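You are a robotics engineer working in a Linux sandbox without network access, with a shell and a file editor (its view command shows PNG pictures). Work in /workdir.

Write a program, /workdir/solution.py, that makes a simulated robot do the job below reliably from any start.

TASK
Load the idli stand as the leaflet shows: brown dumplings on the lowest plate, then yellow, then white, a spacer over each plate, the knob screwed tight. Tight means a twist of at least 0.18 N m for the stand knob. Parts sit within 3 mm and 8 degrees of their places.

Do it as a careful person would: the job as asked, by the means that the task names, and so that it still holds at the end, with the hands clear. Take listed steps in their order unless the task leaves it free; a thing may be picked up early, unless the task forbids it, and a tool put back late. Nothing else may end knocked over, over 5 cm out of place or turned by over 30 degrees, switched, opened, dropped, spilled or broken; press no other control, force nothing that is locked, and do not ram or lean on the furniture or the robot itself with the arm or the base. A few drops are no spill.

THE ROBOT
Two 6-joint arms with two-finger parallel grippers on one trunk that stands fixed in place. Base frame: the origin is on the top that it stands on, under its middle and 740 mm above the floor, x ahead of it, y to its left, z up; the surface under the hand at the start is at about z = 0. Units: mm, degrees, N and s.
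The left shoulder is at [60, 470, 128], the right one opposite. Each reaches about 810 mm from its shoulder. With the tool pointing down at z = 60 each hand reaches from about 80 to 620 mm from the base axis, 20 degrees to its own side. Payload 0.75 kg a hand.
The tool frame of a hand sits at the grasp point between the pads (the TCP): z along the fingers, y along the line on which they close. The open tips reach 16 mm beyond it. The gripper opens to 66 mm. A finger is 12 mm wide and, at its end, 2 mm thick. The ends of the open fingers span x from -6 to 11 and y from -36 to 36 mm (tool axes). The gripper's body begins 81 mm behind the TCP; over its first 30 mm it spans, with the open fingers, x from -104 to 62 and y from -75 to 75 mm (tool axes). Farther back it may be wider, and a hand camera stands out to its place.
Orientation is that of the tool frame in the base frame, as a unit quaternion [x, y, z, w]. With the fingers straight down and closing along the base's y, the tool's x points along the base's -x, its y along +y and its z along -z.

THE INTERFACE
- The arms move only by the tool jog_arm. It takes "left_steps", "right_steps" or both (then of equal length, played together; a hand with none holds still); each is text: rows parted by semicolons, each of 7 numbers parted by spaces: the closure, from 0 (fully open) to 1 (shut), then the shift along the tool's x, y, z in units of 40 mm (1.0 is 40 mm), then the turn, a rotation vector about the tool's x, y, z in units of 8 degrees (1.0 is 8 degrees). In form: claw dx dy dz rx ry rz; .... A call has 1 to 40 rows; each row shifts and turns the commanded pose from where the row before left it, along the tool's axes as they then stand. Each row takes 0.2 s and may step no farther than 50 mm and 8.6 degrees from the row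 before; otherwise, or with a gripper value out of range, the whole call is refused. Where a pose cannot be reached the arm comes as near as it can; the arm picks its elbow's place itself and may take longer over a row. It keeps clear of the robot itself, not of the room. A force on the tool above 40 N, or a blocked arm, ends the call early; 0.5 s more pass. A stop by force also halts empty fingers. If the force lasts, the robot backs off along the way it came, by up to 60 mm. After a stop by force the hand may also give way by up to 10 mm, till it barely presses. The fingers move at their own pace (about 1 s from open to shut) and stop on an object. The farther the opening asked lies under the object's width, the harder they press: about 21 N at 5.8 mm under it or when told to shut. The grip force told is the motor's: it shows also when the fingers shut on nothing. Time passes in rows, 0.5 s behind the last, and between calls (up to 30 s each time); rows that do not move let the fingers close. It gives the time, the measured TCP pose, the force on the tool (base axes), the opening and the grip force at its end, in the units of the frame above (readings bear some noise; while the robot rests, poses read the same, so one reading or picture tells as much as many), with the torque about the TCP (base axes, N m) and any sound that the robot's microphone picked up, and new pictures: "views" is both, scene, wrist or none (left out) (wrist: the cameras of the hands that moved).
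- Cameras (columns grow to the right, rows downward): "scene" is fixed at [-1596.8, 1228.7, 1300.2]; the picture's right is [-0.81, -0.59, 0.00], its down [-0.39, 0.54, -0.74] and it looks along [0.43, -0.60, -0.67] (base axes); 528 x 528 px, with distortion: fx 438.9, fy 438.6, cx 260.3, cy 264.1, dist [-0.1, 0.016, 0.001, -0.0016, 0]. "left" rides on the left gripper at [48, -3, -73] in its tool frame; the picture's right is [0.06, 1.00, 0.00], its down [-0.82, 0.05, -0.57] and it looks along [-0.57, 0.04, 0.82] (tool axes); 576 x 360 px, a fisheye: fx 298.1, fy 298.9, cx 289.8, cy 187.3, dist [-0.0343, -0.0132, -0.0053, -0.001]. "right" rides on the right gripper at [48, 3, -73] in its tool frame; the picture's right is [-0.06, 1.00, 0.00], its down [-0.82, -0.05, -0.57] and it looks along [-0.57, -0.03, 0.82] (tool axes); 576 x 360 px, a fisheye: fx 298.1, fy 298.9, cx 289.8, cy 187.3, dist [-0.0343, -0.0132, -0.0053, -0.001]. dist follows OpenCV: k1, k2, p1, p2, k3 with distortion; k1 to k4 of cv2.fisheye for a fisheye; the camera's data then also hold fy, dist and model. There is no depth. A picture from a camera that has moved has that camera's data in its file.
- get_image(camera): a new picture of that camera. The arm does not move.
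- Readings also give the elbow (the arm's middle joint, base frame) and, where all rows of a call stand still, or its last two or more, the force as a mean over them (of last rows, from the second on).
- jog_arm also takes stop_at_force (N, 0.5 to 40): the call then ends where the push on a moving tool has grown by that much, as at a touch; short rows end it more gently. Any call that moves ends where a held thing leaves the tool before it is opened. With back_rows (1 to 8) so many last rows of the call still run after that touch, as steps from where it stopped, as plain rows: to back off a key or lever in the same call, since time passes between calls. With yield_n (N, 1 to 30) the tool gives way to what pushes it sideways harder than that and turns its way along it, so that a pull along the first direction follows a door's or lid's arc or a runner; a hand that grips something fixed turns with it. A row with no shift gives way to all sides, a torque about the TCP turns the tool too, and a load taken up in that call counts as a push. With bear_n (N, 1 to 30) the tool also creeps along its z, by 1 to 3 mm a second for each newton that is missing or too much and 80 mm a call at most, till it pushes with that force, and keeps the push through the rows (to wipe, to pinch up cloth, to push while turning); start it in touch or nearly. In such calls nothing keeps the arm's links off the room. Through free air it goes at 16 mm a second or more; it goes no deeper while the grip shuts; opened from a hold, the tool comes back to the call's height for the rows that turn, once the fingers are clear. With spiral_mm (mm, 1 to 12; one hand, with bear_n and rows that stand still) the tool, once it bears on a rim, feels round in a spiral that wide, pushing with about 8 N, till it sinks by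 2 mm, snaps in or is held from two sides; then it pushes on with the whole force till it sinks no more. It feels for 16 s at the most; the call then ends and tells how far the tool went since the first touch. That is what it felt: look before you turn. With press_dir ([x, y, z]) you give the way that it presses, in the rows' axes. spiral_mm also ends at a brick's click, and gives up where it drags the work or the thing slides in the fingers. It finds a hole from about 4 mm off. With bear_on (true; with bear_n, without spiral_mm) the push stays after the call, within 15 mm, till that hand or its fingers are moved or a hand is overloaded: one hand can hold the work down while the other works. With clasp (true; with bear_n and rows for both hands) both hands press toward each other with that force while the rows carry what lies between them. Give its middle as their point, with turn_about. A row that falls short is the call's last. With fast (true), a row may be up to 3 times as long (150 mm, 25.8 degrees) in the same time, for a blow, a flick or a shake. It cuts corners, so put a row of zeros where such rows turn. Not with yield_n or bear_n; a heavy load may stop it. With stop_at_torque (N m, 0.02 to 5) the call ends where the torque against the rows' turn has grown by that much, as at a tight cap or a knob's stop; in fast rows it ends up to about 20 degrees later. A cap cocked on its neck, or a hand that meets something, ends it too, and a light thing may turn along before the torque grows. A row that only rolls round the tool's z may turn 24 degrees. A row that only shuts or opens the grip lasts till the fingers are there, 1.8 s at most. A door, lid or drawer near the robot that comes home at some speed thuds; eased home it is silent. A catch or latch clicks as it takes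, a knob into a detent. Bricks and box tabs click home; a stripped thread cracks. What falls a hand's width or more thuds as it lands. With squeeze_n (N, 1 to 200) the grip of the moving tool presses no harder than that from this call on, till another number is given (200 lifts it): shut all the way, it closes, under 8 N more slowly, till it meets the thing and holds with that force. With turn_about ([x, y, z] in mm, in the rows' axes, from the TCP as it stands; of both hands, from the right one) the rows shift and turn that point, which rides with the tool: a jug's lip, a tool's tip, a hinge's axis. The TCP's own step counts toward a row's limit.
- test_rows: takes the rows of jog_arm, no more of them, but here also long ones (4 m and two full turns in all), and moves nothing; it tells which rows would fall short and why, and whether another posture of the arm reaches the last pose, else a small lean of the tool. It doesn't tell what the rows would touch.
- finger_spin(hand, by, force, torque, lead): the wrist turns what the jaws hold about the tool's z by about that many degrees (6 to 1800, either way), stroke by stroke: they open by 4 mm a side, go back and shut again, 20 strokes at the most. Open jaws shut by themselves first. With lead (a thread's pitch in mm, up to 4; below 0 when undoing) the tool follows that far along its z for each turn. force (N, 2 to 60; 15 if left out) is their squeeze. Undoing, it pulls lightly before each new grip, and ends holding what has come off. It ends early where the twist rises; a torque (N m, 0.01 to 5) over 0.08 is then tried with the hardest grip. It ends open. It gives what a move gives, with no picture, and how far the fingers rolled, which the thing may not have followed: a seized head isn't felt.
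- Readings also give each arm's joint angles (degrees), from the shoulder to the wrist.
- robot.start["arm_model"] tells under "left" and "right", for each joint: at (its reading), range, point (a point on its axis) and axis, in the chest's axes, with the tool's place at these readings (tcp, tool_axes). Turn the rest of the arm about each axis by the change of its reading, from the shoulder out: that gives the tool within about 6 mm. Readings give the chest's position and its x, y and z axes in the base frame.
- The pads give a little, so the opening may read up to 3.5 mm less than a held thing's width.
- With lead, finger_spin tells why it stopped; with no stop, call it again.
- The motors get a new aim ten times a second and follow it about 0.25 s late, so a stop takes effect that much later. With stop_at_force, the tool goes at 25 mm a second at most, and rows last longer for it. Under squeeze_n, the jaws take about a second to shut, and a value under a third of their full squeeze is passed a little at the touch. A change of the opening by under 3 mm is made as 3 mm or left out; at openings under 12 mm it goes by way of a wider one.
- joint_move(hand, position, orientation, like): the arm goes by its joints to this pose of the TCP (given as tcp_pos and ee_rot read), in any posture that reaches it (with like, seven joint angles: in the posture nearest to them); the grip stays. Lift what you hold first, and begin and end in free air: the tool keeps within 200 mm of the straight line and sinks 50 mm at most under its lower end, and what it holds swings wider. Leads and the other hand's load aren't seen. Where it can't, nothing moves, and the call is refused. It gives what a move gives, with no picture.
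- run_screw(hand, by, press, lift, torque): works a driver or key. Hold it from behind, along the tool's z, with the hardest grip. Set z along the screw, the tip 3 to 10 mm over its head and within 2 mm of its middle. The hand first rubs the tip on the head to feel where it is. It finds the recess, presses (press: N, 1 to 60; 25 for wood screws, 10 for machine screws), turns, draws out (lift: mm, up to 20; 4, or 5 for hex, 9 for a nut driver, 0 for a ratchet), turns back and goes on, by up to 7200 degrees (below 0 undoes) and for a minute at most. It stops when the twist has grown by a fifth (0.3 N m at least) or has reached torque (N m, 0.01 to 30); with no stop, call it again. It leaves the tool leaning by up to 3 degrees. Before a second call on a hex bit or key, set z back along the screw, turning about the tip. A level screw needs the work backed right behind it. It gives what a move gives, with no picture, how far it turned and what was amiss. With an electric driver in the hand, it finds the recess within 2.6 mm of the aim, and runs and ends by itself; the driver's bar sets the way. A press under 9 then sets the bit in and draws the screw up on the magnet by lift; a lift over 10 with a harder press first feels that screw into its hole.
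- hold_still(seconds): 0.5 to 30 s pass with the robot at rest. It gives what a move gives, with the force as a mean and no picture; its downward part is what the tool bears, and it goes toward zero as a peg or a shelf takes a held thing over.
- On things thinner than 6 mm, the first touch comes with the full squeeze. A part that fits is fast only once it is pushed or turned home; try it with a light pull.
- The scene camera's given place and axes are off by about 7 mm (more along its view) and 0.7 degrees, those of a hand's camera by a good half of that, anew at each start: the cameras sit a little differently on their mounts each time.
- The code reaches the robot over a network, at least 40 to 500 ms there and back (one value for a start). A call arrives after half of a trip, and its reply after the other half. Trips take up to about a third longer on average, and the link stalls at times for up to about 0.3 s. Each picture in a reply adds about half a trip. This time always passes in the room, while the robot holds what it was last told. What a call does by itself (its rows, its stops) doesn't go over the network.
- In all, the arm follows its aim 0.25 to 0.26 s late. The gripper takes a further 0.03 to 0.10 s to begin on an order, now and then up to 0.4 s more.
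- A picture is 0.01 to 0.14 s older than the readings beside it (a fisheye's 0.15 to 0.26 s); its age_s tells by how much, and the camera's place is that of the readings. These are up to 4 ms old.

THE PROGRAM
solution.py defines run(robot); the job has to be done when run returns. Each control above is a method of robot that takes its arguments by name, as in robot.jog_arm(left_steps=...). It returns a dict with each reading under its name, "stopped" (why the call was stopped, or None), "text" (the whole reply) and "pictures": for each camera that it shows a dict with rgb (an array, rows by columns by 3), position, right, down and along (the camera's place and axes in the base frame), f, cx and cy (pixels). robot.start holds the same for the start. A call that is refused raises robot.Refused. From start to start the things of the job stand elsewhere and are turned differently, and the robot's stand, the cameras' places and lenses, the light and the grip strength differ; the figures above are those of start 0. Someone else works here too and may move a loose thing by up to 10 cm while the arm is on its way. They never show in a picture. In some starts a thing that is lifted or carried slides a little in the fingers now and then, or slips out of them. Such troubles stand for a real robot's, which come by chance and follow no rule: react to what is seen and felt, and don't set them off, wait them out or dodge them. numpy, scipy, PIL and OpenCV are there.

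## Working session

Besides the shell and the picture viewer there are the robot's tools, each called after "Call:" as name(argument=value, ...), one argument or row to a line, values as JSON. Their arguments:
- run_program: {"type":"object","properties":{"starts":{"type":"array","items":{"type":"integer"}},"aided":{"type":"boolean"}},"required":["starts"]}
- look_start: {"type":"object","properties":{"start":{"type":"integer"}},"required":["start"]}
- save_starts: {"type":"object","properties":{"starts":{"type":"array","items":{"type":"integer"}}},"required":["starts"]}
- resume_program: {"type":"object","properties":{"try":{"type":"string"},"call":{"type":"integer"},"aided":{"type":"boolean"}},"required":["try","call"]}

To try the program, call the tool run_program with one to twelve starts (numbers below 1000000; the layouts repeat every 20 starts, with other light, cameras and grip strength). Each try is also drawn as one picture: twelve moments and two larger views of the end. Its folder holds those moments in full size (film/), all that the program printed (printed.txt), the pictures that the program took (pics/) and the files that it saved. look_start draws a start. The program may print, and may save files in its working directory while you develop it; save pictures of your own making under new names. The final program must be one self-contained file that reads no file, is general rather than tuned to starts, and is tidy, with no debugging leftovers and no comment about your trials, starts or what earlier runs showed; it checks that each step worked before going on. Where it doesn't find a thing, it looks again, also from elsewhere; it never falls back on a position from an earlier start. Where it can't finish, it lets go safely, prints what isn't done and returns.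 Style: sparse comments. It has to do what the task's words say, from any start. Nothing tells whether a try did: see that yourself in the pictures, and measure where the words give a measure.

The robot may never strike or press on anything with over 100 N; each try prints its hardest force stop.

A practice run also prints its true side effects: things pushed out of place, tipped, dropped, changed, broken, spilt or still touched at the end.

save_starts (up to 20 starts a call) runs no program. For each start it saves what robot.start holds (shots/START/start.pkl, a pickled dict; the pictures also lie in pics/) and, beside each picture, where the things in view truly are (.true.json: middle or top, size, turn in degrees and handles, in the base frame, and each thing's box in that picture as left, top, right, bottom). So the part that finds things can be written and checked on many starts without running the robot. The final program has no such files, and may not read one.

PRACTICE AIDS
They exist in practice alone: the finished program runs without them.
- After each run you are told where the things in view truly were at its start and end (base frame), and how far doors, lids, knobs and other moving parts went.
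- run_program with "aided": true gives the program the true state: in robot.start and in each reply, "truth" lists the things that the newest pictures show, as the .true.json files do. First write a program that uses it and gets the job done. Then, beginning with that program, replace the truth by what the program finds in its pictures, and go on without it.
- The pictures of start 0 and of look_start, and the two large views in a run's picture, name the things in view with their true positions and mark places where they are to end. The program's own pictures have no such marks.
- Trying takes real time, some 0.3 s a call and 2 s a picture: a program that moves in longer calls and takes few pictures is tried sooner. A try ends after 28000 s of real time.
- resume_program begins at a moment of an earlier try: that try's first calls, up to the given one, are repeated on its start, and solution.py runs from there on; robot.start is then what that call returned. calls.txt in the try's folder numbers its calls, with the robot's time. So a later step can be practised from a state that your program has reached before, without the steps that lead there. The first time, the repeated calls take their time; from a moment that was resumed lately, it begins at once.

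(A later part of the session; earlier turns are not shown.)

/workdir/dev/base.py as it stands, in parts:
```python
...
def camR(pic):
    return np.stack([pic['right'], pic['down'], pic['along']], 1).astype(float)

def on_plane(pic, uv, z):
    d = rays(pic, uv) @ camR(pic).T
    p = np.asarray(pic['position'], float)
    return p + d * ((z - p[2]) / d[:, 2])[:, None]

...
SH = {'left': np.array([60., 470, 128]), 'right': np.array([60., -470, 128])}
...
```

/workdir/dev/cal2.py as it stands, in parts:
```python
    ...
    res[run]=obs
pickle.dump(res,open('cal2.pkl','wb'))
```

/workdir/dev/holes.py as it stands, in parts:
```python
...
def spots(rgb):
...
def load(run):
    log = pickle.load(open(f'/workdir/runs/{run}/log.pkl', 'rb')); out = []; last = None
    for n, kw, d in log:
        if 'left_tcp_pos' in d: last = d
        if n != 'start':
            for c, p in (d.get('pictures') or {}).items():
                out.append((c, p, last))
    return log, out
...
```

```bash
cd /workdir/dev; cat > kin.py <<'E'
from base import *
def Ry(a): c,s=np.cos(a),np.sin(a); return np.array([[c,0,s],[0,1,0],[-s,0,c]])
def Rz(a): c,s=np.cos(a),np.sin(a); return np.array([[c,-s,0],[s,c,0],[0,0,1]])
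def ik6(name,p,R):
    w = np.asarray(p) - 199.8 * R[:, 2] - SH[name]
    head = np.arctan2(w[1], w[0]); r = np.hypot(w[0], w[1]); D = np.hypot(r, w[2])
    e = np.arccos(min(1,(D * D - 305.94 ** 2 - 300 ** 2) / (2 * 305.94 * 300))); a = np.arctan2(r, w[2]) - np.arctan2(300 * np.sin(e), 305.94 + 300 * np.cos(e))
    return np.r_[head,a,e,Rot.from_matrix((Rz(head)@Ry(a+e)).T @ R).as_euler('ZYZ')]
def fk6(name,q):
    R=Rz(q[0])@Ry(q[1]); p1=SH[name]+305.94*R[:,2]; ax=[np.array([0,0,1.]),R[:,1],R[:,1]]
    R=R@Ry(q[2]); p2=p1+300*R[:,2]; ax.append(R[:,2])
    R=R@Rz(q[3]); ax.append(R[:,1]); R=R@Ry(q[4]); ax.append(R[:,2]); R=R@Rz(q[5])
    return p2+199.8*R[:,2],R,np.array(ax),np.array([SH[name],SH[name],p1,p2,p2,p2])
def grav(name,q):
    p,R,ax,pt=fk6(name,q)
    ms=[(0.8,(pt[1]+pt[2])/2+0.17*(pt[2]-pt[1]),1),(0.75,pt[2]+0.55*(pt[3]-pt[2]),2),(0.85,p+R@np.array([-17,0,-110.]),5)]
    return np.array([sum(m*9.81*np.cross(c-pt[j],[0,0,-1])@ax[j]/1000 for m,c,l in ms if l>=j) for j in range(6)])
E
cat > cal3.py <<'E'
from kin import *
from scipy.optimize import least_squares
np.set_printoptions(precision=2,suppress=True,linewidth=170)
res=pickle.load(open('cal2.pkl','rb'))
for run,obs in res.items():
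    log=pickle.load(open(f'../runs/{run}/log.pkl','rb')); ds=[d for n,k,d in log if 'left_tcp_pos' in d]; ts=[d['t'] for d in ds]
    print(run,obs[0]['pic']['cx'],obs[0]['pic']['cy'],obs[0]['pic']['f'])
    for o in obs:
        d=o['d']; p=np.array(d['left_tcp_pos']); R=Rot.from_quat(d['left_ee_rot']).as_matrix()
        o['q']=ik6('left',p,R); o['g']=grav('left',o['q'])
        dp=ds[ts.index(d['t'])-1]; o['s']=np.sign(o['q']-ik6('left',dp['left_tcp_pos'],Rot.from_quat(dp['left_ee_rot']).as_matrix()))
        o['cp']=R.T@(o['pic']['position']-p); o['cR']=R.T@camR(o['pic'])
        o['tp']=o['pic']['position']+o['x'][:3]; o['tR']=Rot.from_rotvec(np.radians(o['x'][3:])).as_matrix()@camR(o['pic'])
    print('mount',np.mean([o['cp'] for o in obs],0),np.std([o['cp'] for o in obs],0))
    def f(z,mode):
        out=[]
        for o in obs:
            dq=z[:6].copy()
            if mode>=1: dq+=z[15:21]*o['g']
            if mode>=2: dq+=z[21:27]*o['s']
            if mode>=3: dq+=z[27:33]*np.tanh(o['g']/0.05)
            p,R,_,_=fk6('left',o['q']+np.radians(dq))
            cp=p+R@(o['cp']+z[6:9])+z[12:15]; cR=R@Rot.from_rotvec(np.radians(z[9:12])).as_matrix()@o['cR']
            out.append(np.r_[cp-o['tp'],4*np.degrees(Rot.from_matrix(cR@o['tR'].T).as_rotvec())])
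        return np.r_[np.ravel(out),z[:6]/6,z[6:9]/10,z[9:12]/1,z[12:15]/5,z[15:]/10]
    for mode in range(4):
        r=least_squares(f,np.zeros(33),args=(mode,),loss='soft_l1'); z=r.x; e=r.fun[:6*len(obs)].reshape(-1,6)/[1,1,1,4,4,4]
        print(mode,'rms',np.sqrt((e**2).mean(0)),'off',z[:6],'cam',z[6:12],'base',z[12:15]); 
        if mode: print('     grav',z[15:21],'lash',z[21:27],'gsign',z[27:33])
E
python3 cal3.py
```

```text
004_start0 289.8 187.3 298.1
mount [ 48.18  -2.9  -72.42] [0.22 0.2  0.2 ]
0 rms [0.29 0.22 0.26 0.06 0.06 0.04] off [-0.66  0.15 -0.05  3.02 -0.96 -1.82] cam [-5.14  2.4  -2.72 -0.19 -0.2  -0.07] base [-4.4  -4.25 -0.47]
1 rms [0.29 0.21 0.26 0.06 0.06 0.04] off [-0.66  0.12  0.27  3.02 -0.94 -1.82] cam [-5.12  2.4  -2.86 -0.19 -0.19 -0.07] base [-4.31 -4.34 -0.74]
     grav [ 0.    0.   -0.08 -0.02  0.03  0.63] lash [0. 0. 0. 0. 0. 0.] gsign [0. 0. 0. 0. 0. 0.]
2 rms [0.29 0.21 0.26 0.06 0.06 0.04] off [-0.66  0.11  0.34  3.02 -0.91 -1.82] cam [-5.13  2.39 -2.72 -0.19 -0.2  -0.07] base [-4.26 -4.4  -0.72]
     grav [ 0.   -0.   -0.11  0.02  0.15  0.39] lash [ 0.01  0.01  0.01  0.    0.02 -0.01] gsign [0. 0. 0. 0. 0. 0.]
3 rms [0.29 0.21 0.26 0.06 0.06 0.04] off [-0.66  0.03  0.08  3.02 -0.91 -1.82] cam [-5.14  2.39 -2.71 -0.19 -0.2  -0.07] base [-4.26 -4.4  -0.72]
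     grav [-0.   -0.   -0.1   0.05  0.21  0.38] lash [ 0.01  0.01  0.01  0.    0.02 -0.01] gsign [ 0.    0.08  0.23 -0.01 -0.02  0.  ]
004_start2 289.8 187.3 298.1
mount [ 47.66  -2.85 -72.78] [0.22 0.19 0.18]
0 rms [0.25 0.27 0.18 0.05 0.06 0.03] off [-0.12  0.07 -0.06  0.77  0.02 -1.49] cam [ 0.77  0.37  0.96 -0.15 -0.28 -0.04] base [-0.61 -1.38 -0.1 ]
1 rms [0.25 0.27 0.17 0.05 0.06 0.03] off [-0.12  0.02  0.18  0.77  0.03 -1.49] cam [ 0.8   0.37  0.87 -0.15 -0.27 -0.04] base [-0.55 -1.44 -0.32]
     grav [ 0.    0.01 -0.07 -0.04  0.06  0.46] lash [0. 0. 0. 0. 0. 0.] gsign [0. 0. 0. 0. 0. 0.]
2 rms [0.24 0.27 0.16 0.05 0.05 0.03] off [-0.13 -0.01  0.21  0.77  0.04 -1.49] cam [ 0.78  0.36  0.99 -0.15 -0.27 -0.05] base [-0.49 -1.45 -0.25]
     grav [ 0.    0.01 -0.07  0.01  0.08  0.47] lash [ 0.02 -0.    0.01  0.01  0.    0.01] gsign [0. 0. 0. 0. 0. 0.]
3 rms [0.24 0.27 0.16 0.05 0.05 0.03] off [-0.13 -0.    0.06  0.77  0.04 -1.49] cam [ 0.78  0.36  0.98 -0.15 -0.27 -0.05] base [-0.49 -1.45 -0.25]
     grav [-0.    0.01 -0.07 -0.    0.09  0.29] lash [ 0.02 -0.    0.01  0.01  0.    0.01] gsign [ 0.   -0.01  0.16  0.   -0.    0.01]
004_start9 289.8 187.3 298.1
mount [ 47.6   -2.89 -72.71] [0.2  0.26 0.17]
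0 rms [0.27 0.32 0.27 0.08 0.08 0.03] off [ 0.2  -0.05  0.01 -0.59  1.13 -2.41] cam [ 0.31  0.36 -2.07 -0.24 -0.51 -0.07] base [ 3.49  0.37 -1.28]
1 rms [0.27 0.33 0.25 0.06 0.06 0.03] off [ 0.22  0.02  0.33 -0.6   1.14 -2.39] cam [ 0.41  0.39 -2.59 -0.26 -0.43 -0.07] base [ 3.23  0.48 -2.  ]
     grav [ 0.   -0.01 -0.11 -0.51 -0.05  0.49] lash [0. 0. 0. 0. 0. 0.] gsign [0. 0. 0. 0. 0. 0.]
2 rms [0.27 0.32 0.25 0.06 0.06 0.03] off [ 0.22 -0.01  0.34 -0.6   1.15 -2.39] cam [ 0.41  0.38 -2.54 -0.26 -0.43 -0.07] base [ 3.31  0.39 -1.99]
     grav [-0.   -0.01 -0.11 -0.48 -0.08  0.76] lash [ 0.01 -0.   -0.    0.01 -0.01  0.02] gsign [0. 0. 0. 0. 0. 0.]
3 rms [0.27 0.32 0.25 0.06 0.06 0.03] off [ 0.22 -0.    0.09 -0.6   1.15 -2.38] cam [ 0.41  0.38 -2.55 -0.26 -0.43 -0.07] base [ 3.3   0.38 -1.99]
     grav [ 0.   -0.01 -0.11 -0.5  -0.1   0.02] lash [ 0.01 -0.   -0.    0.01 -0.01  0.02] gsign [ 0.   -0.01  0.26  0.01  0.    0.04]
```

```bash
cd /workdir/dev
cat > fr1.py <<'E'
from kin import *
import sys
np.set_printoptions(precision=2,suppress=True,linewidth=170)
def cmds(log,name):
    d=log[0][2]; cp=np.array(d[name+'_tcp_pos']); cR=Rot.from_quat(d[name+'_ee_rot']).as_matrix(); out=[]
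    for n,kw,d in log[1:]:
        if n=='jog_arm' and name+'_steps' in kw:
            for r in kw[name+'_steps'].split(';'):
                r=np.array(r.split(),float); cp=cp+cR@r[1:4]*40; cR=cR@Rot.from_rotvec(np.radians(r[4:]*8)).as_matrix()
            out.append((np.degrees(ik6(name,cp,cR)),np.degrees(ik6(name,d[name+'_tcp_pos'],Rot.from_quat(d[name+'_ee_rot']).as_matrix())),d))
    return out
if __name__=='__main__':
  for run in ['004_start0','004_start2','004_start9']:
    log=pickle.load(open(f'../runs/{run}/log.pkl','rb')); o=cmds(log,'left')
    C=np.array([x[0] for x in o]); M=np.array([x[1] for x in o]); E=M-C; S=np.sign(np.diff(C,axis=0)); big=np.abs(np.diff(C,axis=0))>4
    print(run)
    for j in range(6):
        print(j,*[f'{E[1:38,j][(S[:37,j]==s)&big[:37,j]].mean():.2f}+-{E[1:38,j][(S[:37,j]==s)&big[:37,j]].std():.2f}' for s in (1,-1)],end=' | ')
    print()
  for i in range(38,len(o),2): print((C[i]-C[37]),(M[i]-C[37]),E[i])
E
python3 fr1.py
```

```text
004_start0
0 0.19+-0.18 0.31+-0.23 | 1 -0.80+-0.20 -0.05+-0.26 | 2 0.15+-0.19 1.01+-0.23 | 3 -0.28+-0.24 -0.67+-0.32 | 4 -0.63+-0.19 -0.31+-0.23 | 5 0.35+-0.34 0.32+-0.53 | 
004_start2
0 0.14+-0.21 0.42+-0.13 | 1 -0.54+-0.21 0.01+-0.46 | 2 0.14+-0.37 0.90+-0.29 | 3 -0.47+-0.28 -0.83+-0.43 | 4 -0.50+-0.24 -0.30+-0.23 | 5 0.27+-0.49 0.38+-0.41 | 
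004_start9
0 0.11+-0.31 0.11+-0.25 | 1 -1.05+-0.23 -0.30+-0.33 | 2 0.33+-0.27 1.17+-0.26 | 3 -0.03+-0.31 -0.39+-0.37 | 4 -0.63+-0.23 -0.43+-0.28 | 5 0.15+-0.50 -0.08+-0.43 | 
[ 0.28  0.22 -0.25 -0.16  0.05  0.37] [-0.1   0.03  0.03 -0.05 -0.34 -0.3 ] [-0.38 -0.19  0.28  0.11 -0.39 -0.67]
[ 0.85  0.67 -0.76 -0.48  0.15  1.1 ] [ 0.49  0.03  0.13 -0.56 -0.53  0.74] [-0.35 -0.64  0.89 -0.07 -0.68 -0.36]
[ 1.4   1.12 -1.27 -0.8   0.26  1.82] [ 1.13  0.14 -0.3  -0.88 -0.18  1.43] [-0.27 -0.98  0.98 -0.08 -0.44 -0.39]
[ 0.85  0.67 -0.76 -0.48  0.15  1.1 ] [ 1.19  0.15 -0.31 -0.96 -0.41  1.54] [ 0.34 -0.52  0.45 -0.48 -0.57  0.44]
[ 0.28  0.22 -0.25 -0.16  0.05  0.37] [ 0.59  0.13 -0.15 -0.52 -0.46  0.71] [ 0.31 -0.09  0.1  -0.36 -0.51  0.34]
[-0.29 -0.22  0.25  0.16 -0.05 -0.37] [-0.02 -0.29  0.3  -0.04 -0.39 -0.22] [ 0.27 -0.07  0.06 -0.21 -0.34  0.15]
[-0.87 -0.66  0.74  0.5  -0.14 -1.13] [-0.64 -0.55  0.77  0.4  -0.49 -1.08] [ 0.23  0.11  0.04 -0.1  -0.35  0.05]
[-1.45 -1.09  1.22  0.84 -0.22 -1.9 ] [-1.14 -0.96  1.37  0.69 -0.71 -1.72] [ 0.32  0.13  0.16 -0.16 -0.49  0.18]
[-0.87 -0.66  0.74  0.5  -0.14 -1.13] [-1.08 -0.98  1.39  0.42 -0.64 -1.41] [-0.21 -0.32  0.66 -0.08 -0.5  -0.28]
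[-0.29 -0.22  0.25  0.16 -0.05 -0.37] [-0.5  -0.98  1.32  0.08 -0.52 -0.65] [-0.21 -0.76  1.07 -0.09 -0.47 -0.28]
[ 0.22 -0.29  0.32 -0.13 -0.02  0.29] [-0.1  -0.75  0.8   0.   -0.43 -0.33] [-0.32 -0.46  0.48  0.14 -0.41 -0.63]
[ 0.67 -0.86  0.96 -0.4  -0.05  0.89] [ 0.27 -0.76  0.95 -0.41 -0.32  0.52] [-0.4   0.1  -0.01 -0.01 -0.27 -0.37]
[ 1.13 -1.43  1.58 -0.67 -0.07  1.5 ] [ 0.68 -1.42  1.63 -0.72 -0.46  1.02] [-0.45  0.01  0.04 -0.06 -0.39 -0.48]
[ 0.67 -0.86  0.96 -0.4  -0.05  0.89] [ 0.66 -1.46  1.73 -0.57 -0.49  0.91] [-0.01 -0.6   0.78 -0.17 -0.44  0.02]
[ 0.22 -0.29  0.32 -0.13 -0.02  0.29] [ 0.66 -1.26  1.39 -0.45 -0.44  0.68] [ 0.43 -0.98  1.07 -0.32 -0.42  0.38]
[-0.22  0.29 -0.32  0.13  0.02 -0.29] [ 0.14 -0.83  0.69 -0.07 -0.33 -0.06] [ 0.36 -1.11  1.02 -0.2  -0.35  0.23]
[-0.65  0.86 -0.98  0.39  0.07 -0.87] [-0.3  -0.07 -0.3   0.21 -0.13 -0.67] [ 0.35 -0.93  0.67 -0.18 -0.2   0.2 ]
[-1.07  1.44 -1.64  0.64  0.12 -1.43] [-0.75  0.52 -0.74  0.41 -0.19 -1.21] [ 0.32 -0.92  0.89 -0.23 -0.32  0.21]
[-0.65  0.86 -0.98  0.39  0.07 -0.87] [-0.73  0.47 -0.67  0.31 -0.37 -1.14] [-0.08 -0.39  0.31 -0.08 -0.44 -0.27]
[-0.22  0.29 -0.32  0.13  0.02 -0.29] [-0.49  0.39 -0.2   0.09 -0.37 -0.66] [-0.27  0.11  0.12 -0.04 -0.39 -0.37]
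[ 0.   -0.13 -0.26  0.03  0.39 -0.04] [-0.17  0.02  0.2  -0.11 -0.37 -0.23] [-0.17  0.15  0.46 -0.14 -0.76 -0.19]
[ 0.   -0.38 -0.79  0.09  1.16 -0.13] [-0.15 -0.24  0.15 -0.14  0.41 -0.29] [-0.15  0.14  0.94 -0.23 -0.75 -0.17]
[ 0.   -0.61 -1.33  0.14  1.94 -0.21] [-0.18 -0.63 -0.53  0.    1.62 -0.32] [-0.18 -0.01  0.8  -0.14 -0.32 -0.11]
[ 0.   -0.38 -0.79  0.09  1.16 -0.13] [-0.18 -0.65 -0.55  0.04  0.92 -0.35] [-0.18 -0.27  0.24 -0.05 -0.24 -0.23]
[ 0.   -0.13 -0.26  0.03  0.39 -0.04] [-0.12 -0.68 -0.27 -0.06  0.05 -0.14] [-0.12 -0.55 -0.01 -0.09 -0.34 -0.1 ]
[-0.    0.13  0.26 -0.03 -0.39  0.04] [-0.11 -0.62  0.28 -0.07 -0.56 -0.25] [-0.11 -0.75  0.02 -0.04 -0.17 -0.29]
[-0.    0.4   0.77 -0.09 -1.17  0.13] [-0.09 -0.67  1.03 -0.17 -1.5  -0.11] [-0.09 -1.07  0.26 -0.08 -0.33 -0.24]
[-0.    0.68  1.27 -0.16 -1.94  0.22] [-0.11 -0.35  1.58 -0.21 -2.5   0.01] [-0.11 -1.02  0.31 -0.05 -0.55 -0.21]
[-0.    0.4   0.77 -0.09 -1.17  0.13] [-0.11 -0.33  1.59 -0.15 -1.91 -0.11] [-0.11 -0.73  0.82 -0.06 -0.74 -0.24]
[-0.    0.13  0.26 -0.03 -0.39  0.04] [-0.04 -0.3   1.12 -0.28 -0.86  0.02] [-0.04 -0.43  0.86 -0.25 -0.47 -0.02]
```

```bash
cd /workdir/dev; python3 - <<'E'
import pickle
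log=pickle.load(open('../runs/004_start2/log.pkl','rb')); prev=None
for i,(n,k,d) in enumerate(log):
    if 'left_tcp_pos' in d: last=d
    for t in d.get('truth') or []:
        if t['name']=='idli stand' and (t['centre'],t['yaw'],t['tilt'])!=prev:
            prev=(t['centre'],t['yaw'],t['tilt']); print(i,n,last['t'],prev,last['left_tcp_pos'],[ (x[2]['left_tcp_pos']) for x in log[max(0,i-5):i] if 'left_tcp_pos' in x[2]])
E
cd ..; python3 - <<'E'
import cv2,numpy as np
a=cv2.imread('runs/002_start0/pics/030_left.png')[120:360,190:330]; b=cv2.imread('runs/002_start0/pics/023_left.png')[20:140,160:300]; c=cv2.imread('runs/002_start0/pics/036_right.png')[60:180,220:360]
d=cv2.imread('runs/002_start0/pics/023_left.png')[200:320,200:340]; e=cv2.imread('runs/002_start0/pics/036_right.png')[60:180,80:220]
cv2.imwrite('tmp/m.png',cv2.resize(np.hstack([a,np.vstack([b,c]),np.vstack([d,e])]),None,fx=3,fy=3,interpolation=cv2.INTER_CUBIC))
E
```

```text
0 start 0.0 ([354.0, 32.0, 92.0], -103.0, 0) [342.9, 82.6, 214.4] []
1 jog_arm 1.4 ([281.0, 23.0, 92.0], -97.0, 0) [279.7, 197.0, 227.7] [[342.9, 82.6, 214.4]]
```

View /workdir/tmp/m.png

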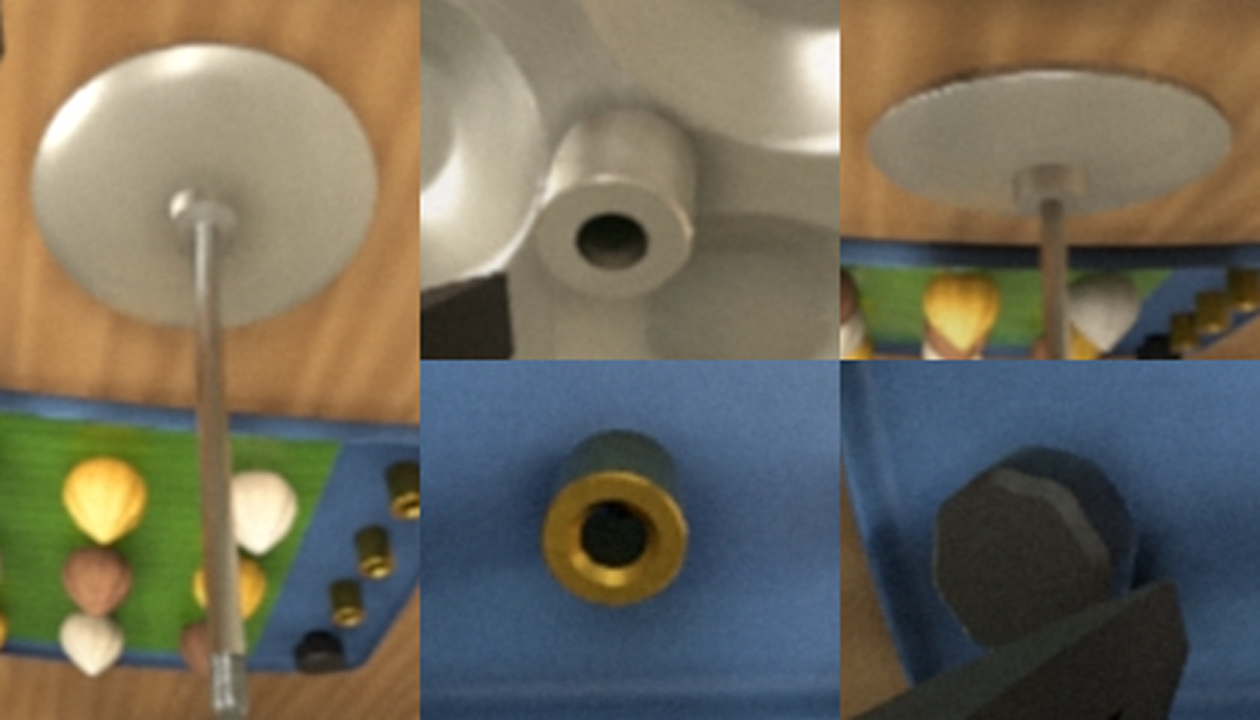

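```bash
cd /workdir
python3 - <<'E'
import pickle,cv2,numpy as np
ims=[]
for s in range(5,20):
    d=pickle.load(open(f'shots/{s}/start.pkl','rb'))['pictures']
    ims.append(cv2.resize(np.vstack([d['left']['rgb'][:200],d['right']['rgb'][:220]]),None,fx=0.55,fy=0.55,interpolation=cv2.INTER_AREA))
cv2.imwrite('tmp/m.png',np.vstack([np.hstack(ims[i:i+5]) for i in (0,5,10)])[:,:,::-1])
E
```

```text
(no output)
```

View /workdir/tmp/m.png

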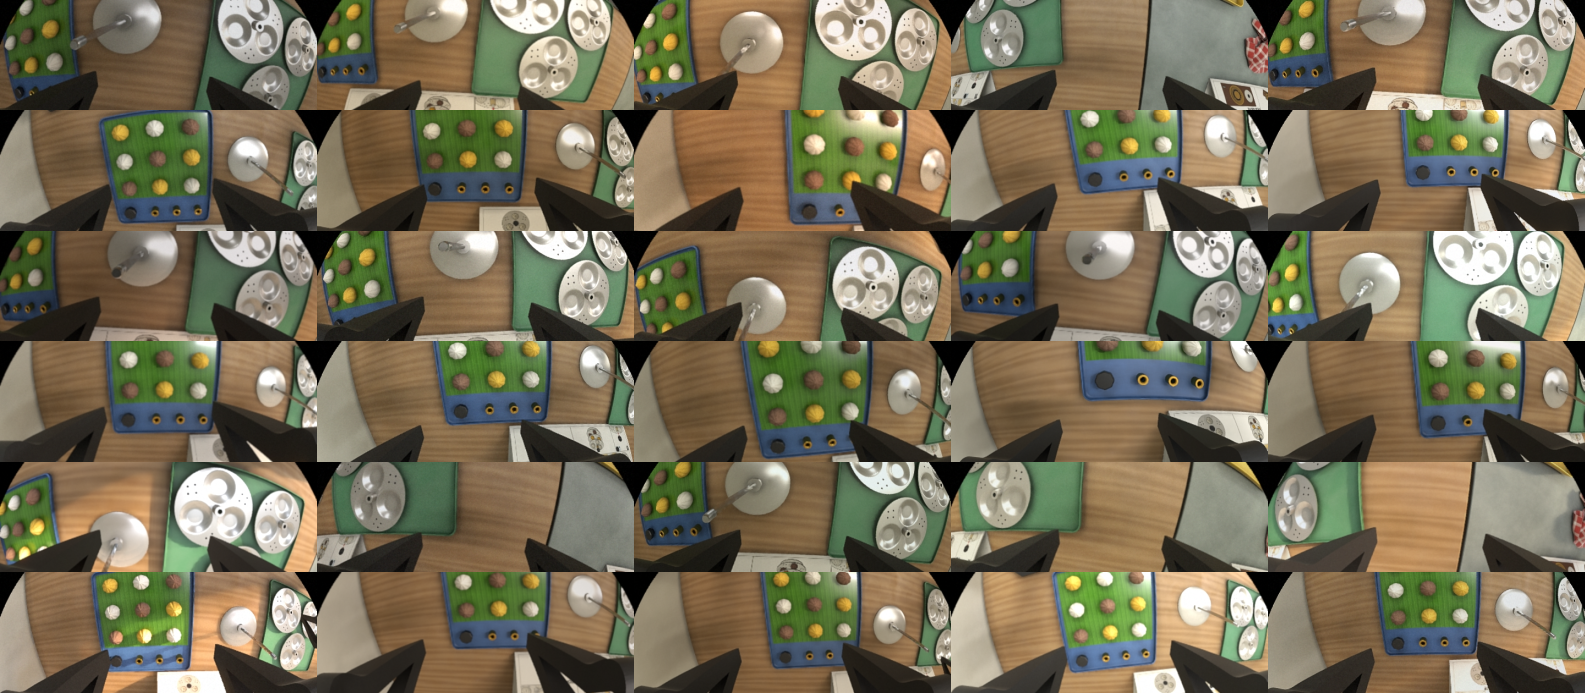

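```bash
cd /workdir; mkdir -p src; cat > src/a_head.py <<'E'
"""Load the idli stand: three plates, each with three dumplings and a spacer, then the knob."""
import cv2
import numpy as np
from scipy.optimize import least_squares
from scipy.spatial import cKDTree
from scipy.spatial.transform import Rotation

UP = np.array([0.0, 0.0, 1.0])
norm = np.linalg.norm


class Trouble(Exception):
    """A step could not be done."""


# ---------------------------------------------------------------- kinematics

SHOULDER = {"left": np.array([60.0, 470.0, 128.0]), "right": np.array([60.0, -470.0, 128.0])}
UPPER, FORE, HAND = 305.94, 300.0, 199.8
Q_LOW = np.radians([-150, -75, 17, -100, 18, -165])
Q_HIGH = np.radians([150, 76, 152, 100, 117, 165])
LEVER = np.array([500.0, 500.0, 400.0, 200.0, 200.0, 90.0])


def turn(axis, angle):
    angle = np.asarray(angle, float)
    i, j = (axis + 1) % 3, (axis + 2) % 3
    R = np.zeros(angle.shape + (3, 3))
    R[..., axis, axis] = 1
    R[..., i, i] = R[..., j, j] = np.cos(angle)
    R[..., j, i] = np.sin(angle)
    R[..., i, j] = -np.sin(angle)
    return R


def rotvec(v):
    return Rotation.from_rotvec(v).as_matrix()


def facing(heading, pitch):
    """Tool axes with level jaws; a positive pitch points the fingers toward the heading."""
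    return turn(2, np.radians(heading)) @ turn(1, np.radians(180.0 - pitch))


def level(heading):
    return np.array([np.cos(np.radians(heading)), np.sin(np.radians(heading)), 0.0])


def bearing(v):
    return np.degrees(np.arctan2(v[1], v[0]))


def wrap(angle, period=360.0):
    return (angle + period / 2) % period - period / 2


def forward(side, q):
    """TCP, tool axes, elbow and wrist for one set of joint angles or for many."""
    q = np.asarray(q)
    R = turn(2, q[..., 0]) @ turn(1, q[..., 1])
    elbow = SHOULDER[side] + UPPER * R[..., 2]
    R = R @ turn(1, q[..., 2])
    wrist = elbow + FORE * R[..., 2]
    R = R @ turn(2, q[..., 3]) @ turn(1, q[..., 4]) @ turn(2, q[..., 5])
    return wrist + HAND * R[..., 2], R, elbow, wrist


def inverse(side, p, R):
    w = np.asarray(p) - HAND * R[..., 2] - SHOULDER[side]
    out = np.hypot(w[..., 0], w[..., 1])
    bend = np.arccos(np.clip((out**2 + w[..., 2]**2 - UPPER**2 - FORE**2) / (2 * UPPER * FORE), -1, 1))
    lean = np.arctan2(out, w[..., 2]) - np.arctan2(FORE * np.sin(bend), UPPER + FORE * np.cos(bend))
    swing = np.arctan2(w[..., 1], w[..., 0])
    M = np.swapaxes(turn(2, swing) @ turn(1, lean + bend), -1, -2) @ R
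    return np.stack([swing, lean, bend, np.arctan2(M[..., 1, 2], M[..., 0, 2]),
                     np.arccos(np.clip(M[..., 2, 2], -1, 1)), np.arctan2(M[..., 2, 1], -M[..., 2, 0])], -1)


def in_range(q):
    return np.all((q >= Q_LOW) & (q <= Q_HIGH), -1)

E
cat > dev/rec.py <<'E'
import pickle as _pickle, time as _time, traceback as _tb
class Rec:
    def __init__(s, robot):
        s.r = robot; s.start = robot.start; s.Refused = robot.Refused; s.log = [('start', {}, robot.start)]; s.t = 0; s.truth = robot.start.get('truth')
    def __getattr__(s, n):
        f = getattr(s.r, n)
        def g(**kw):
            d = f(**kw); s.log.append((n, kw, d)); s.t = d.get('t', s.t); s.truth = d.get('truth') or s.truth; return d
        return g
    def save(s): _pickle.dump(s.log, open('log.pkl', 'wb'))
_out = []
def dbg(*a):
    line = ' '.join(np.array2string(np.asarray(x), precision=2, suppress_small=True, max_line_width=200) if isinstance(x, np.ndarray) else ('%.2f' % x if isinstance(x, float) else str(x)) for x in a)
    _out.append('%3d %6.1f %s' % (len(REC.log) - 1, REC.t, line) if REC else line)
REC = None
def dev_run(robot, fn):
    global REC
    REC = Rec(robot)
    try: fn(REC)
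    except Exception: dbg(_tb.format_exc()); print(_tb.format_exc()[-600:])
    finally:
        REC.save(); open('dbg.txt', 'w').write('\n'.join(_out) + '\n')
E
cat > src/b_arm.py <<'E'

# ---------------------------------------------------------------- arms

FULL_OPEN = 66.1
FRICTION = np.radians([0.28, 0.48, 0.42, 0.15, 0.12, 0.25])
DROOP = np.radians([0.0, 0.5, -0.5, 0.0, 0.45, 0.0])


class Arm:
    """One arm. Poses are true poses: readings corrected by the calibration."""

    def __init__(self, robot, side):
        self.robot, self.side = robot, side
        self.cal = np.zeros(17)
        self.closure = 0.0
        self.note(robot.start)
        self.cmd = self.read.copy()
        self.droop = DROOP.copy()
        self.way = np.zeros(6)
        self.goal = self.q

    def note(self, reply):
        self.reply = reply
        self.read_p = np.array(reply[self.side + "_tcp_pos"], float)
        self.read_R = Rotation.from_quat(reply[self.side + "_ee_rot"]).as_matrix()
        self.read = inverse(self.side, self.read_p, self.read_R)
        self.width = float(reply[self.side + "_gripper_width"])

    @property
    def q(self):
        return self.read + np.radians(self.cal[:6])

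    def pose(self, q=None):
        p, R = forward(self.side, self.q if q is None else q)[:2]
        return p + self.cal[12:15], R

    def solve(self, p, R):
        return inverse(self.side, np.asarray(p, float) - self.cal[12:15], R)

    def send(self, commands, **options):
        """Play joint commands as rows of tool steps."""
        for first in range(0, len(commands), 40):
            part = np.vstack([self.cmd, commands[first:first + 40]])
            p, R = forward(self.side, part)[:2]
            back = np.swapaxes(R[:-1], 1, 2)
            shifts = np.einsum("nij,nj->ni", back, np.diff(p, axis=0)) / 40
            turns = Rotation.from_matrix(back @ R[1:]).as_rotvec(degrees=True) / 8
            rows = "; ".join(" ".join("%.5f" % v for v in (self.closure, *s, *t)) for s, t in zip(shifts, turns))
            self.note(self.robot.jog_arm(**{self.side + "_steps": rows}, **options))
            self.cmd = part[-1]
            if self.reply["stopped"]:
                return False
        return True

    def aim(self, q, way):
        """The command that brings the joints to q when they move in the given directions."""
        command = q - np.radians(self.cal[:6]) + self.droop + FRICTION * way
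        command[..., 2] = np.maximum(command[..., 2], np.radians(8))
        return command

    def follow(self, path, speed=200.0, **options):
        """Run along joint waypoints, easing in and out."""
        path = np.vstack([self.q, path])
        path = np.vstack([path[:1]] + [np.linspace(a, b, 9)[1:] for a, b in zip(path, path[1:])])
        p, R = forward(self.side, path)[:2]
        spin = Rotation.from_matrix(np.swapaxes(R[:-1], 1, 2) @ R[1:]).magnitude()
        length = np.r_[0, np.cumsum(np.maximum(norm(np.diff(p, axis=0), axis=1), 330 * spin) + 1e-6)]
        count = int(np.ceil(length[-1] / (0.2 * speed))) + 2
        pace = np.minimum(np.minimum(np.arange(1, count + 1) / 2, np.arange(count, 0, -1) / 2.5), 1)
        at = np.cumsum(pace) / pace.sum() * length[-1]
        points = np.stack([np.interp(at, length, path[:, j]) for j in range(6)], 1)
        ways = np.clip(np.diff(np.vstack([path[0], points]), axis=0) * LEVER / 0.05, -1, 1)
        self.goal, self.way = path[-1], ways[-1]
        return self.send(self.aim(points, ways), **options)

    def settle(self, tolerance=0.4, tries=6):
        """Work the joints through their friction till the tool is at the goal."""
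        for _ in range(tries):
            error = self.goal - self.q
            (p, R), (goal_p, goal_R) = self.pose(), self.pose(self.goal)
            if norm(p - goal_p) < tolerance and norm(R - goal_R) < 0.012:
                return True
            active = np.abs(error) * LEVER > 0.45 * tolerance
            way = np.sign(error)
            self.droop += np.where(active & (way == np.sign(self.way)), 0.9 * error, 0)
            self.droop = np.clip(self.droop, DROOP - 0.025, DROOP + 0.025)
            command = np.where(active, self.aim(self.goal, way), self.cmd)
            self.way = np.where(active, way, self.way)
            self.send(np.array([(self.cmd + command) / 2, command]))
        return False

E
cat > dev/e4.py <<'E'
def survey(robot):
    L, R = Arm(robot, 'left'), Arm(robot, 'right')
    def line(a, p, Rm):
        p0, R0 = a.pose(); rv = Rotation.from_matrix(R0.T @ Rm).as_rotvec()
        return np.array([a.solve(p0 + (np.array(p) - p0) * s, R0 @ rotvec(rv * s)) for s in np.linspace(0, 1, 8)[1:]])
    def view(a, target, heading, pitch, dist, zmin, settle=False):
        Rm = facing(heading, pitch)
        for d in np.arange(dist, 500, 10):
            p = np.array(target, float) - Rm @ (np.array([-0.27, 0, 0.96]) * d + [48, 0, -73.])
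            if p[2] >= zmin: break
        q = a.solve(p, Rm)
        if not in_range(q): dbg('unreach', a.side, p, np.degrees(q)); return
        a.follow(line(a, p, Rm))
        dbg(a.side, 'arr', a.pose()[0] - p, np.degrees(a.q - q))
        if settle:
            for i in range(6):
                ok = a.settle(tries=1); dbg('    ', ok, a.pose()[0] - p, np.degrees(a.q - q), np.degrees(a.droop))
                if ok: break
        else: a.send(a.cmd[None])
        robot.get_image(camera=a.side)
    L.follow(line(L, [270, 250, 250], facing(-40, 0)))
    T = {}
    for t in robot.start['truth']: T.setdefault(t['name'].split()[-1], []).append(t['centre'])
    pl = np.mean(T['plate'], 0); st = np.array(T['stand'][0]); st[2] = 30; du = np.mean(T['dumpling'], 0) if len(T['dumpling']) == 9 else np.array([310, -275, 23.])
    view(L, [290, 250, 16], -40, -20, 300, 235)
    view(L, [380, 220, 16], 0, -10, 300, 235)
    view(L, [320, 0, 0], -60, 15, 300, 235)
    view(L, pl + [0, 30, 0], 50, 0, 200, 120, True)
    view(L, pl + [0, 30, 0], 0, 25, 200, 120, True)
    view(L, pl + [-30, 40, 0], -110, -20, 200, 130, True)
    view(L, pl + [-40, -40, 0], -60, 30, 200, 130, True)
    view(L, st, -70, 20, 300, 235)
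    L.follow(line(L, [250, 330, 250], facing(-40, 0)))
    view(R, [260, -280, 20], 0, -20, 300, 235)
    view(R, [400, -280, 20], 0, -10, 300, 235)
    view(R, du + [70, -30, 0], -60, 0, 200, 120, True)
    view(R, du + [70, -30, 0], 0, 25, 200, 120, True)
    view(R, du + [30, -40, 0], 100, -20, 200, 130, True)
    view(R, du + [30, 0, 0], 60, 30, 200, 130, True)
    view(R, st, 70, 15, 300, 235)
    view(R, (st + pl) / 2 + [-30, 0, 0], 80, 25, 300, 235)
    dbg(robot.test_rows(right_steps='0 0 0 -1 0 0 0')['text'])
def run(robot): dev_run(robot, survey)
E
cat src/a_head.py src/b_arm.py dev/rec.py dev/e4.py > solution.py; python3 -c "import solution"
```

```text
(no output)
```

Call:
run_program(
  starts=[15],
  aided=true,
)

```text
start 15: the program ran to its end; ended at 119 s after 88 calls; force stops 0; side effects: none; picture: runs/005_start15/film.png
truly, at the start (base frame, mm): idli stand middle [380.0, -63.0, 92.0], turned -90.0 degrees; idli plate middle [299.0, 113.0, 18.0], turned -90.0 degrees; brass spacer middle [475.0, -233.0, 15.0], turned -90.0 degrees; brown dumpling middle [268.0, -250.0, 23.0], turned -90.0 degrees; brown dumpling middle [337.0, -325.0, 23.0], turned -90.0 degrees; brown dumpling middle [406.0, -400.0, 23.0], turned -90.0 degrees; idli plate middle [299.0, 277.0, 18.0], turned -90.0 degrees; brass spacer middle [475.0, -288.0, 15.0], turned -90.0 degrees; yellow dumpling middle [337.0, -250.0, 23.0], turned -90.0 degrees; yellow dumpling middle [406.0, -325.0, 23.0], turned -90.0 degrees; yellow dumpling middle [268.0, -400.0, 23.0], turned -90.0 degrees; idli plate middle [441.0, 195.0, 18.0], turned -90.0 degrees; brass spacer middle [475.0, -343.0, 15.0], turned -90.0 degrees; white dumpling middle [406.0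, -250.0, 23.0], turned -90.0 degrees; white dumpling middle [268.0, -325.0, 23.0], turned -90.0 degrees; white dumpling middle [337.0, -400.0, 23.0], turned -90.0 degrees
truly, at the end (base frame, mm): idli stand middle [380.0, -63.0, 92.0], turned -90.0 degrees; idli plate middle [299.0, 113.0, 18.0], turned -90.0 degrees; brass spacer middle [475.0, -233.0, 15.0], turned -90.0 degrees; brown dumpling middle [268.0, -250.0, 23.0], turned -90.0 degrees; brown dumpling middle [337.0, -325.0, 23.0], turned -90.0 degrees; brown dumpling middle [406.0, -400.0, 23.0], turned -90.0 degrees; idli plate middle [299.0, 277.0, 18.0], turned -90.0 degrees; brass spacer middle [475.0, -288.0, 15.0], turned -90.0 degrees; yellow dumpling middle [337.0, -250.0, 23.0], turned -90.0 degrees; yellow dumpling middle [406.0, -325.0, 23.0], turned -90.0 degrees; idli plate middle [441.0, 195.0, 18.0], turned -90.0 degrees; brass spacer middle [475.0, -343.0, 15.0], turned -90.0 degrees; white dumpling middle [406.0, -250.0, 23.0], turned -90.0 degrees; white dumpling middle [337.0, -400.0, 23.0], turned -90.0 degrees; stand knob middle [475.0, -408.0, 16.0], turned -90.0 degrees; green tray middle [370.0, 195.0, 7.0], turned -90.0 degrees
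```

```bash
cd /workdir; cut -c1-170 runs/005_start15/dbg.txt | head -70
```

```text
  2    4.2 left arr [-0.75  1.51 -0.57] [ 0.39 -0.13  0.38 -0.58  0.08  0.28]
  5    8.0 left arr [ 0.46 -0.6  -1.89] [ 0.36  0.47 -0.22 -0.86  0.27  0.42]
  8   12.5 left arr [-2.01 -0.15 -1.8 ] [-0.22  0.31 -0.17 -0.07  0.59 -0.36]
 11   18.3 left arr [-1.98 -0.2  -2.2 ] [ 0.17  0.08  0.34 -0.77 -0.09  0.33]
 12   19.4      False [-2.38  1.1  -2.3 ] [ 0.23  0.    0.46 -0.67  0.07  0.  ] [ 0.    0.5  -0.5   0.    0.45 -0.3 ]
 13   20.6      False [ 0.72 -0.5   0.7 ] [ 0.12  0.02 -0.16 -0.2  -0.02  0.02] [-0.21  0.5  -0.91  0.6   0.45 -0.3 ]
 14   21.8      False [ 0.52 -0.5   0.6 ] [-0.09 -0.02 -0.09  0.17 -0.08 -0.04] [-0.31  0.5  -0.91  0.79  0.45 -0.3 ]
 15   23.0      False [ 0.52 -0.5  -0.5 ] [-0.    0.16 -0.11 -0.   -0.05 -0.06] [-0.31  0.5  -0.83  0.79  0.45 -0.3 ]
 16   24.1      False [-1.28  0.5  -0.7 ] [ 0.02  0.09  0.02 -0.19  0.34  0.02] [-0.31  0.5  -0.74  0.79  0.45 -0.3 ]
 17   25.3      False [-0.18 -1.   -1.2 ] [-0.13  0.16  0.03 -0.   -0.19 -0.03] [-0.31  0.42 -0.74  0.79  0.45 -0.3 ]
 19   28.6 left arr [ 1.2  -2.8   1.19] [-0.36  0.22 -0.28  0.73 -0.21 -0.78]
 20   29.7      False [ 0.7  -0.9   0.99] [-0.32  0.   -0.01  0.82 -0.07 -0.19] [-0.31  0.22 -0.49  0.79  0.45  0.4 ]
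 21   30.9      False [-1.2   0.6  -0.01] [-0.04 -0.07 -0.01 -0.31  0.32  0.56] [-0.02  0.22 -0.49  0.05  0.51  0.57]
 22   32.1      False [ 0.2   0.5  -0.91] [ 0.19 -0.1   0.28 -0.1  -0.44  0.11] [ 0.01  0.22 -0.49  0.05  0.51  0.57]
 23   33.3      False [-0.1   0.7  -1.41] [ 0.07  0.03  0.26  0.04 -0.25 -0.18] [ 0.01  0.31 -0.49  0.14  0.51  0.57]
 24   34.4      False [-1.2   0.9   0.19] [-0.19 -0.12  0.07  0.06  0.38  0.22] [-0.05  0.31 -0.72  0.14  0.73  0.57]
 25   35.6      False [-0.4  -0.5   0.29] [-0.11  0.04 -0.12 -0.04  0.16  0.31] [-0.05  0.31 -0.79  0.14  0.73  0.57]
 27   40.6 left arr [-0.24 -0.65  0.72] [-0.08 -0.04 -0.11 -0.02  0.06  0.21]
 28   41.8      False [-0.64 -0.45 -0.18] [ 0.01  0.23 -0.28 -0.25  0.38  0.38] [-0.05  0.34 -0.79  0.14  0.73  0.57]
 29   42.9      False [ 0.06 -0.75 -0.28] [ 0.01  0.21 -0.25 -0.14  0.15  0.24] [-0.05  0.34 -0.54  0.37  0.39  0.23]
 30   44.1      False [ 0.86 -0.55 -0.18] [ 0.06  0.13 -0.15  0.01 -0.07  0.16] [-0.05  0.15 -0.32  0.5   0.26  0.02]
 31   45.3      False [ 0.86  0.95 -0.98] [ 0.09  0.04  0.19  0.22 -0.18 -0.01] [-0.05  0.04 -0.18  0.5   0.26 -0.13]
 32   46.4      False [0.16 1.65 0.22] [ 0.06 -0.12  0.19  0.2   0.11 -0.04] [-0.12  0.01 -0.18  0.5   0.43 -0.13]
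 33   47.6      False [-0.14 -0.95  0.42] [-0.08 -0.08 -0.02 -0.04 -0.16 -0.23] [-0.18  0.01 -0.35  0.32  0.43 -0.13]
 35   51.2 left arr [-1.45 -0.39  1.12] [ 0.05 -0.27  0.07 -0.73  0.17  0.69]
 36   52.4      False [-0.15 -0.69  1.22] [ 0.14 -0.2   0.09 -0.73 -0.22  0.19] [-0.18  0.01 -0.35  0.32  0.27 -0.75]
 37   53.5      False [-0.55 -0.09 -0.58] [ 0.11  0.01  0.13 -0.55 -0.07  0.26] [-0.3   0.19 -0.42  0.98  0.27 -0.93]
 38   54.7      False [-0.45  0.41 -1.28] [-0.27  0.14  0.01  0.76  0.11 -0.79] [-0.4   0.19 -0.54  1.43  0.33 -1.16]
 39   55.9      False [-0.05  0.01  0.52] [-0.32 -0.07 -0.09  0.89  0.07 -0.78] [-0.4   0.19 -0.54  1.43  0.33 -1.16]
 40   57.0      False [ 1.25 -0.69  0.62] [ 0.29  0.05  0.   -0.71 -0.37  0.89] [-0.11  0.19 -0.54  0.63  0.27 -0.46]
 41   58.2      False [-0.05  1.01  0.02] [ 0.25 -0.23  0.25 -0.39 -0.13  0.29] [-0.11  0.19 -0.54  0.63  0.27 -0.46]
 43   61.0 left arr [-0.06  2.72 -0.24] [ 0.07 -0.61  0.96  0.26 -0.48 -0.17]
 47   66.8 right arr [ 2.73  1.3  -0.67] [-0.08  0.76 -0.74  0.05  0.28  0.07]
 50   70.0 right arr [ 0.66 -0.6  -1.56] [-0.29  0.63 -0.49  0.37  0.7  -0.32]
 53   74.3 right arr [-0.6  1.2 -1.9] [ 0.04  0.62 -0.4   0.32  0.65 -0.3 ]
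 54   75.5      False [ 0.7 -1.4 -1. ] [-0.2   0.14  0.02 -0.08 -0.07  0.08] [-0.04 -0.05 -0.14 -0.29 -0.14  0.27]
 55   76.7      False [ 0.2 -1.1 -1. ] [-0.22  0.07  0.11  0.09 -0.11  0.17] [-0.04 -0.18 -0.14 -0.29 -0.14  0.27]
 56   77.8      False [-1.1  1.  -1. ] [ 0.29  0.03  0.16 -0.15 -0.02  0.18] [ 0.16 -0.24 -0.14 -0.29 -0.04  0.27]
 57   79.0      False [0.5 1.3 1. ] [ 0.27 -0.08 -0.09 -0.19 -0.13  0.17] [ 0.16 -0.28 -0.28 -0.29 -0.04  0.11]
 58   80.2      False [-0.3 -0.5  0.8] [-0.29  0.01 -0.17  0.44  0.38 -0.66] [-0.08 -0.28 -0.28 -0.11  0.08 -0.04]
 59   81.4      False [-0.2  0.   0.4] [-0.21 -0.02 -0.05  0.43  0.13 -0.58] [-0.08 -0.28 -0.12 -0.11  0.08 -0.04]
 61   84.9 right arr [1.23 0.2  2.19] [-0.04  0.03 -0.46  0.03  0.38  0.08]
 62   86.1      False [-1.07  0.5  -0.21] [ 0.29 -0.14  0.18 -0.25 -0.    0.09] [-0.05 -0.3   0.29 -0.11 -0.26 -0.04]
 63   87.2      False [-0.87  0.1  -0.31] [ 0.11 -0.16  0.23 -0.08 -0.12 -0.05] [-0.05 -0.3   0.29 -0.11 -0.26 -0.04]
 64   88.4      False [-0.67  0.1  -0.21] [ 0.09 -0.13  0.18 -0.06 -0.11 -0.09] [-0.15 -0.16  0.09 -0.04 -0.26 -0.04]
 65   89.7      False [ 0.13 -1.7  -1.11] [-0.42 -0.04  0.25  0.21 -0.31 -0.13] [-0.23 -0.04 -0.08  0.02 -0.17 -0.04]
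 66   90.9      False [ 0.43 -1.1  -0.31] [-0.44  0.03 -0.01  0.5  -0.07 -0.25] [-0.23 -0.   -0.3   0.02  0.11 -0.04]
 67   92.0      False [0.03 0.5  0.59] [ 0.12  0.11 -0.28  0.03  0.39  0.03] [ 0.17 -0.   -0.3  -0.43  0.17  0.19]
 69   96.8 right arr [0.39 0.57 1.22] [ 0.29  0.11 -0.28 -0.41  0.36  0.5 ]
 70   97.9      False [0.89 0.57 0.72] [ 0.14  0.11 -0.24 -0.25  0.11 -0.23] [ 0.17 -0.   -0.3  -0.43  0.17 -0.27]
 71   99.1      False [0.49 0.37 0.72] [ 0.09  0.05 -0.17 -0.14  0.12 -0.3 ] [ 0.05 -0.1  -0.09 -0.21  0.07 -0.27]
 72  100.3      False [-0.21 -0.43 -0.38] [-0.28  0.04 -0.05  0.41  0.06 -0.28] [-0.03 -0.15  0.06 -0.08 -0.04  0.01]
 73  101.4      False [-0.31  0.07 -0.58] [-0.17  0.    0.03  0.36 -0.07 -0.04] [-0.03 -0.18  0.11 -0.08 -0.09  0.26]
 74  102.6      False [-0.41  0.47  0.02] [ 0.3   0.06  0.01 -0.32  0.13  0.4 ] [ 0.12 -0.18  0.11 -0.4  -0.09  0.26]
 75  103.8      False [0.69 1.07 0.32] [ 0.22 -0.03 -0.01 -0.25 -0.24  0.34] [ 0.12 -0.23  0.11 -0.4  -0.09  0.26]
 77  107.4 right arr [-0.68 -0.49  0.88] [-0.07 -0.32  0.07 -0.12  0.09 -0.06]
 78  108.6      False [0.42 0.61 0.58] [-0.1  -0.02  0.03  0.47 -0.04 -0.4 ] [ 0.12 -0.23  0.11 -0.29 -0.18  0.26]
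 79  109.8      False [-0.38  0.71 -0.42] [-0.1   0.08  0.11  0.45  0.08 -0.56] [ 0.2  -0.23  0.08 -0.29 -0.18  0.26]
 80  111.0      False [-0.28  0.21  0.18] [ 0.21 -0.19  0.08 -0.25 -0.18  0.61] [ 0.29 -0.23 -0.02 -0.7  -0.25  0.77]
 80  111.0      True [-0.28  0.21  0.18] [ 0.21 -0.19  0.08 -0.25 -0.18  0.61] [ 0.29 -0.23 -0.02 -0.7  -0.25  0.77]
 82  114.2 right arr [-0.02  0.93  1.79] [ 0.58  0.23 -0.72 -1.11  0.56  1.18]
 85  117.3 right arr [1.02 0.56 1.05] [ 0.3   0.26 -0.66 -0.96  0.42  0.88]
 88  118.3 every row is in reach
```

```bash
cd /workdir; cat > dev/e5.py <<'E'
def survey(robot):
    L, R = Arm(robot, 'left'), Arm(robot, 'right')
    def line(a, p, Rm):
        p0, R0 = a.pose(); rv = Rotation.from_matrix(R0.T @ Rm).as_rotvec()
        return np.array([a.solve(p0 + (np.array(p) - p0) * s, R0 @ rotvec(rv * s)) for s in np.linspace(0, 1, 8)[1:]])
    L.follow(line(L, [270, 250, 250], facing(-40, 0)))
    R.follow(line(R, [330, -50, 250], facing(57, 25)))
    c0 = R.cmd.copy(); out = []
    for j in range(6):
        for s in np.r_[np.arange(0.15, 1.3, 0.15), np.arange(1.05, -1.3, -0.15), np.arange(-1.05, 0.01, 0.15)]:
            c = c0.copy(); c[j] += np.radians(s)
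            R.send(c[None]); a = R.read.copy(); ja = R.reply['right_joint angles']
            R.send(c[None]); out.append((j, s, np.degrees(a - c0), np.degrees(R.read - c0), ja))
    _pickle.dump(out, open('id.pkl', 'wb'))
def run(robot): dev_run(robot, survey)
E
cat src/a_head.py src/b_arm.py dev/rec.py dev/e5.py > solution.py
```

```text
(no output)
```

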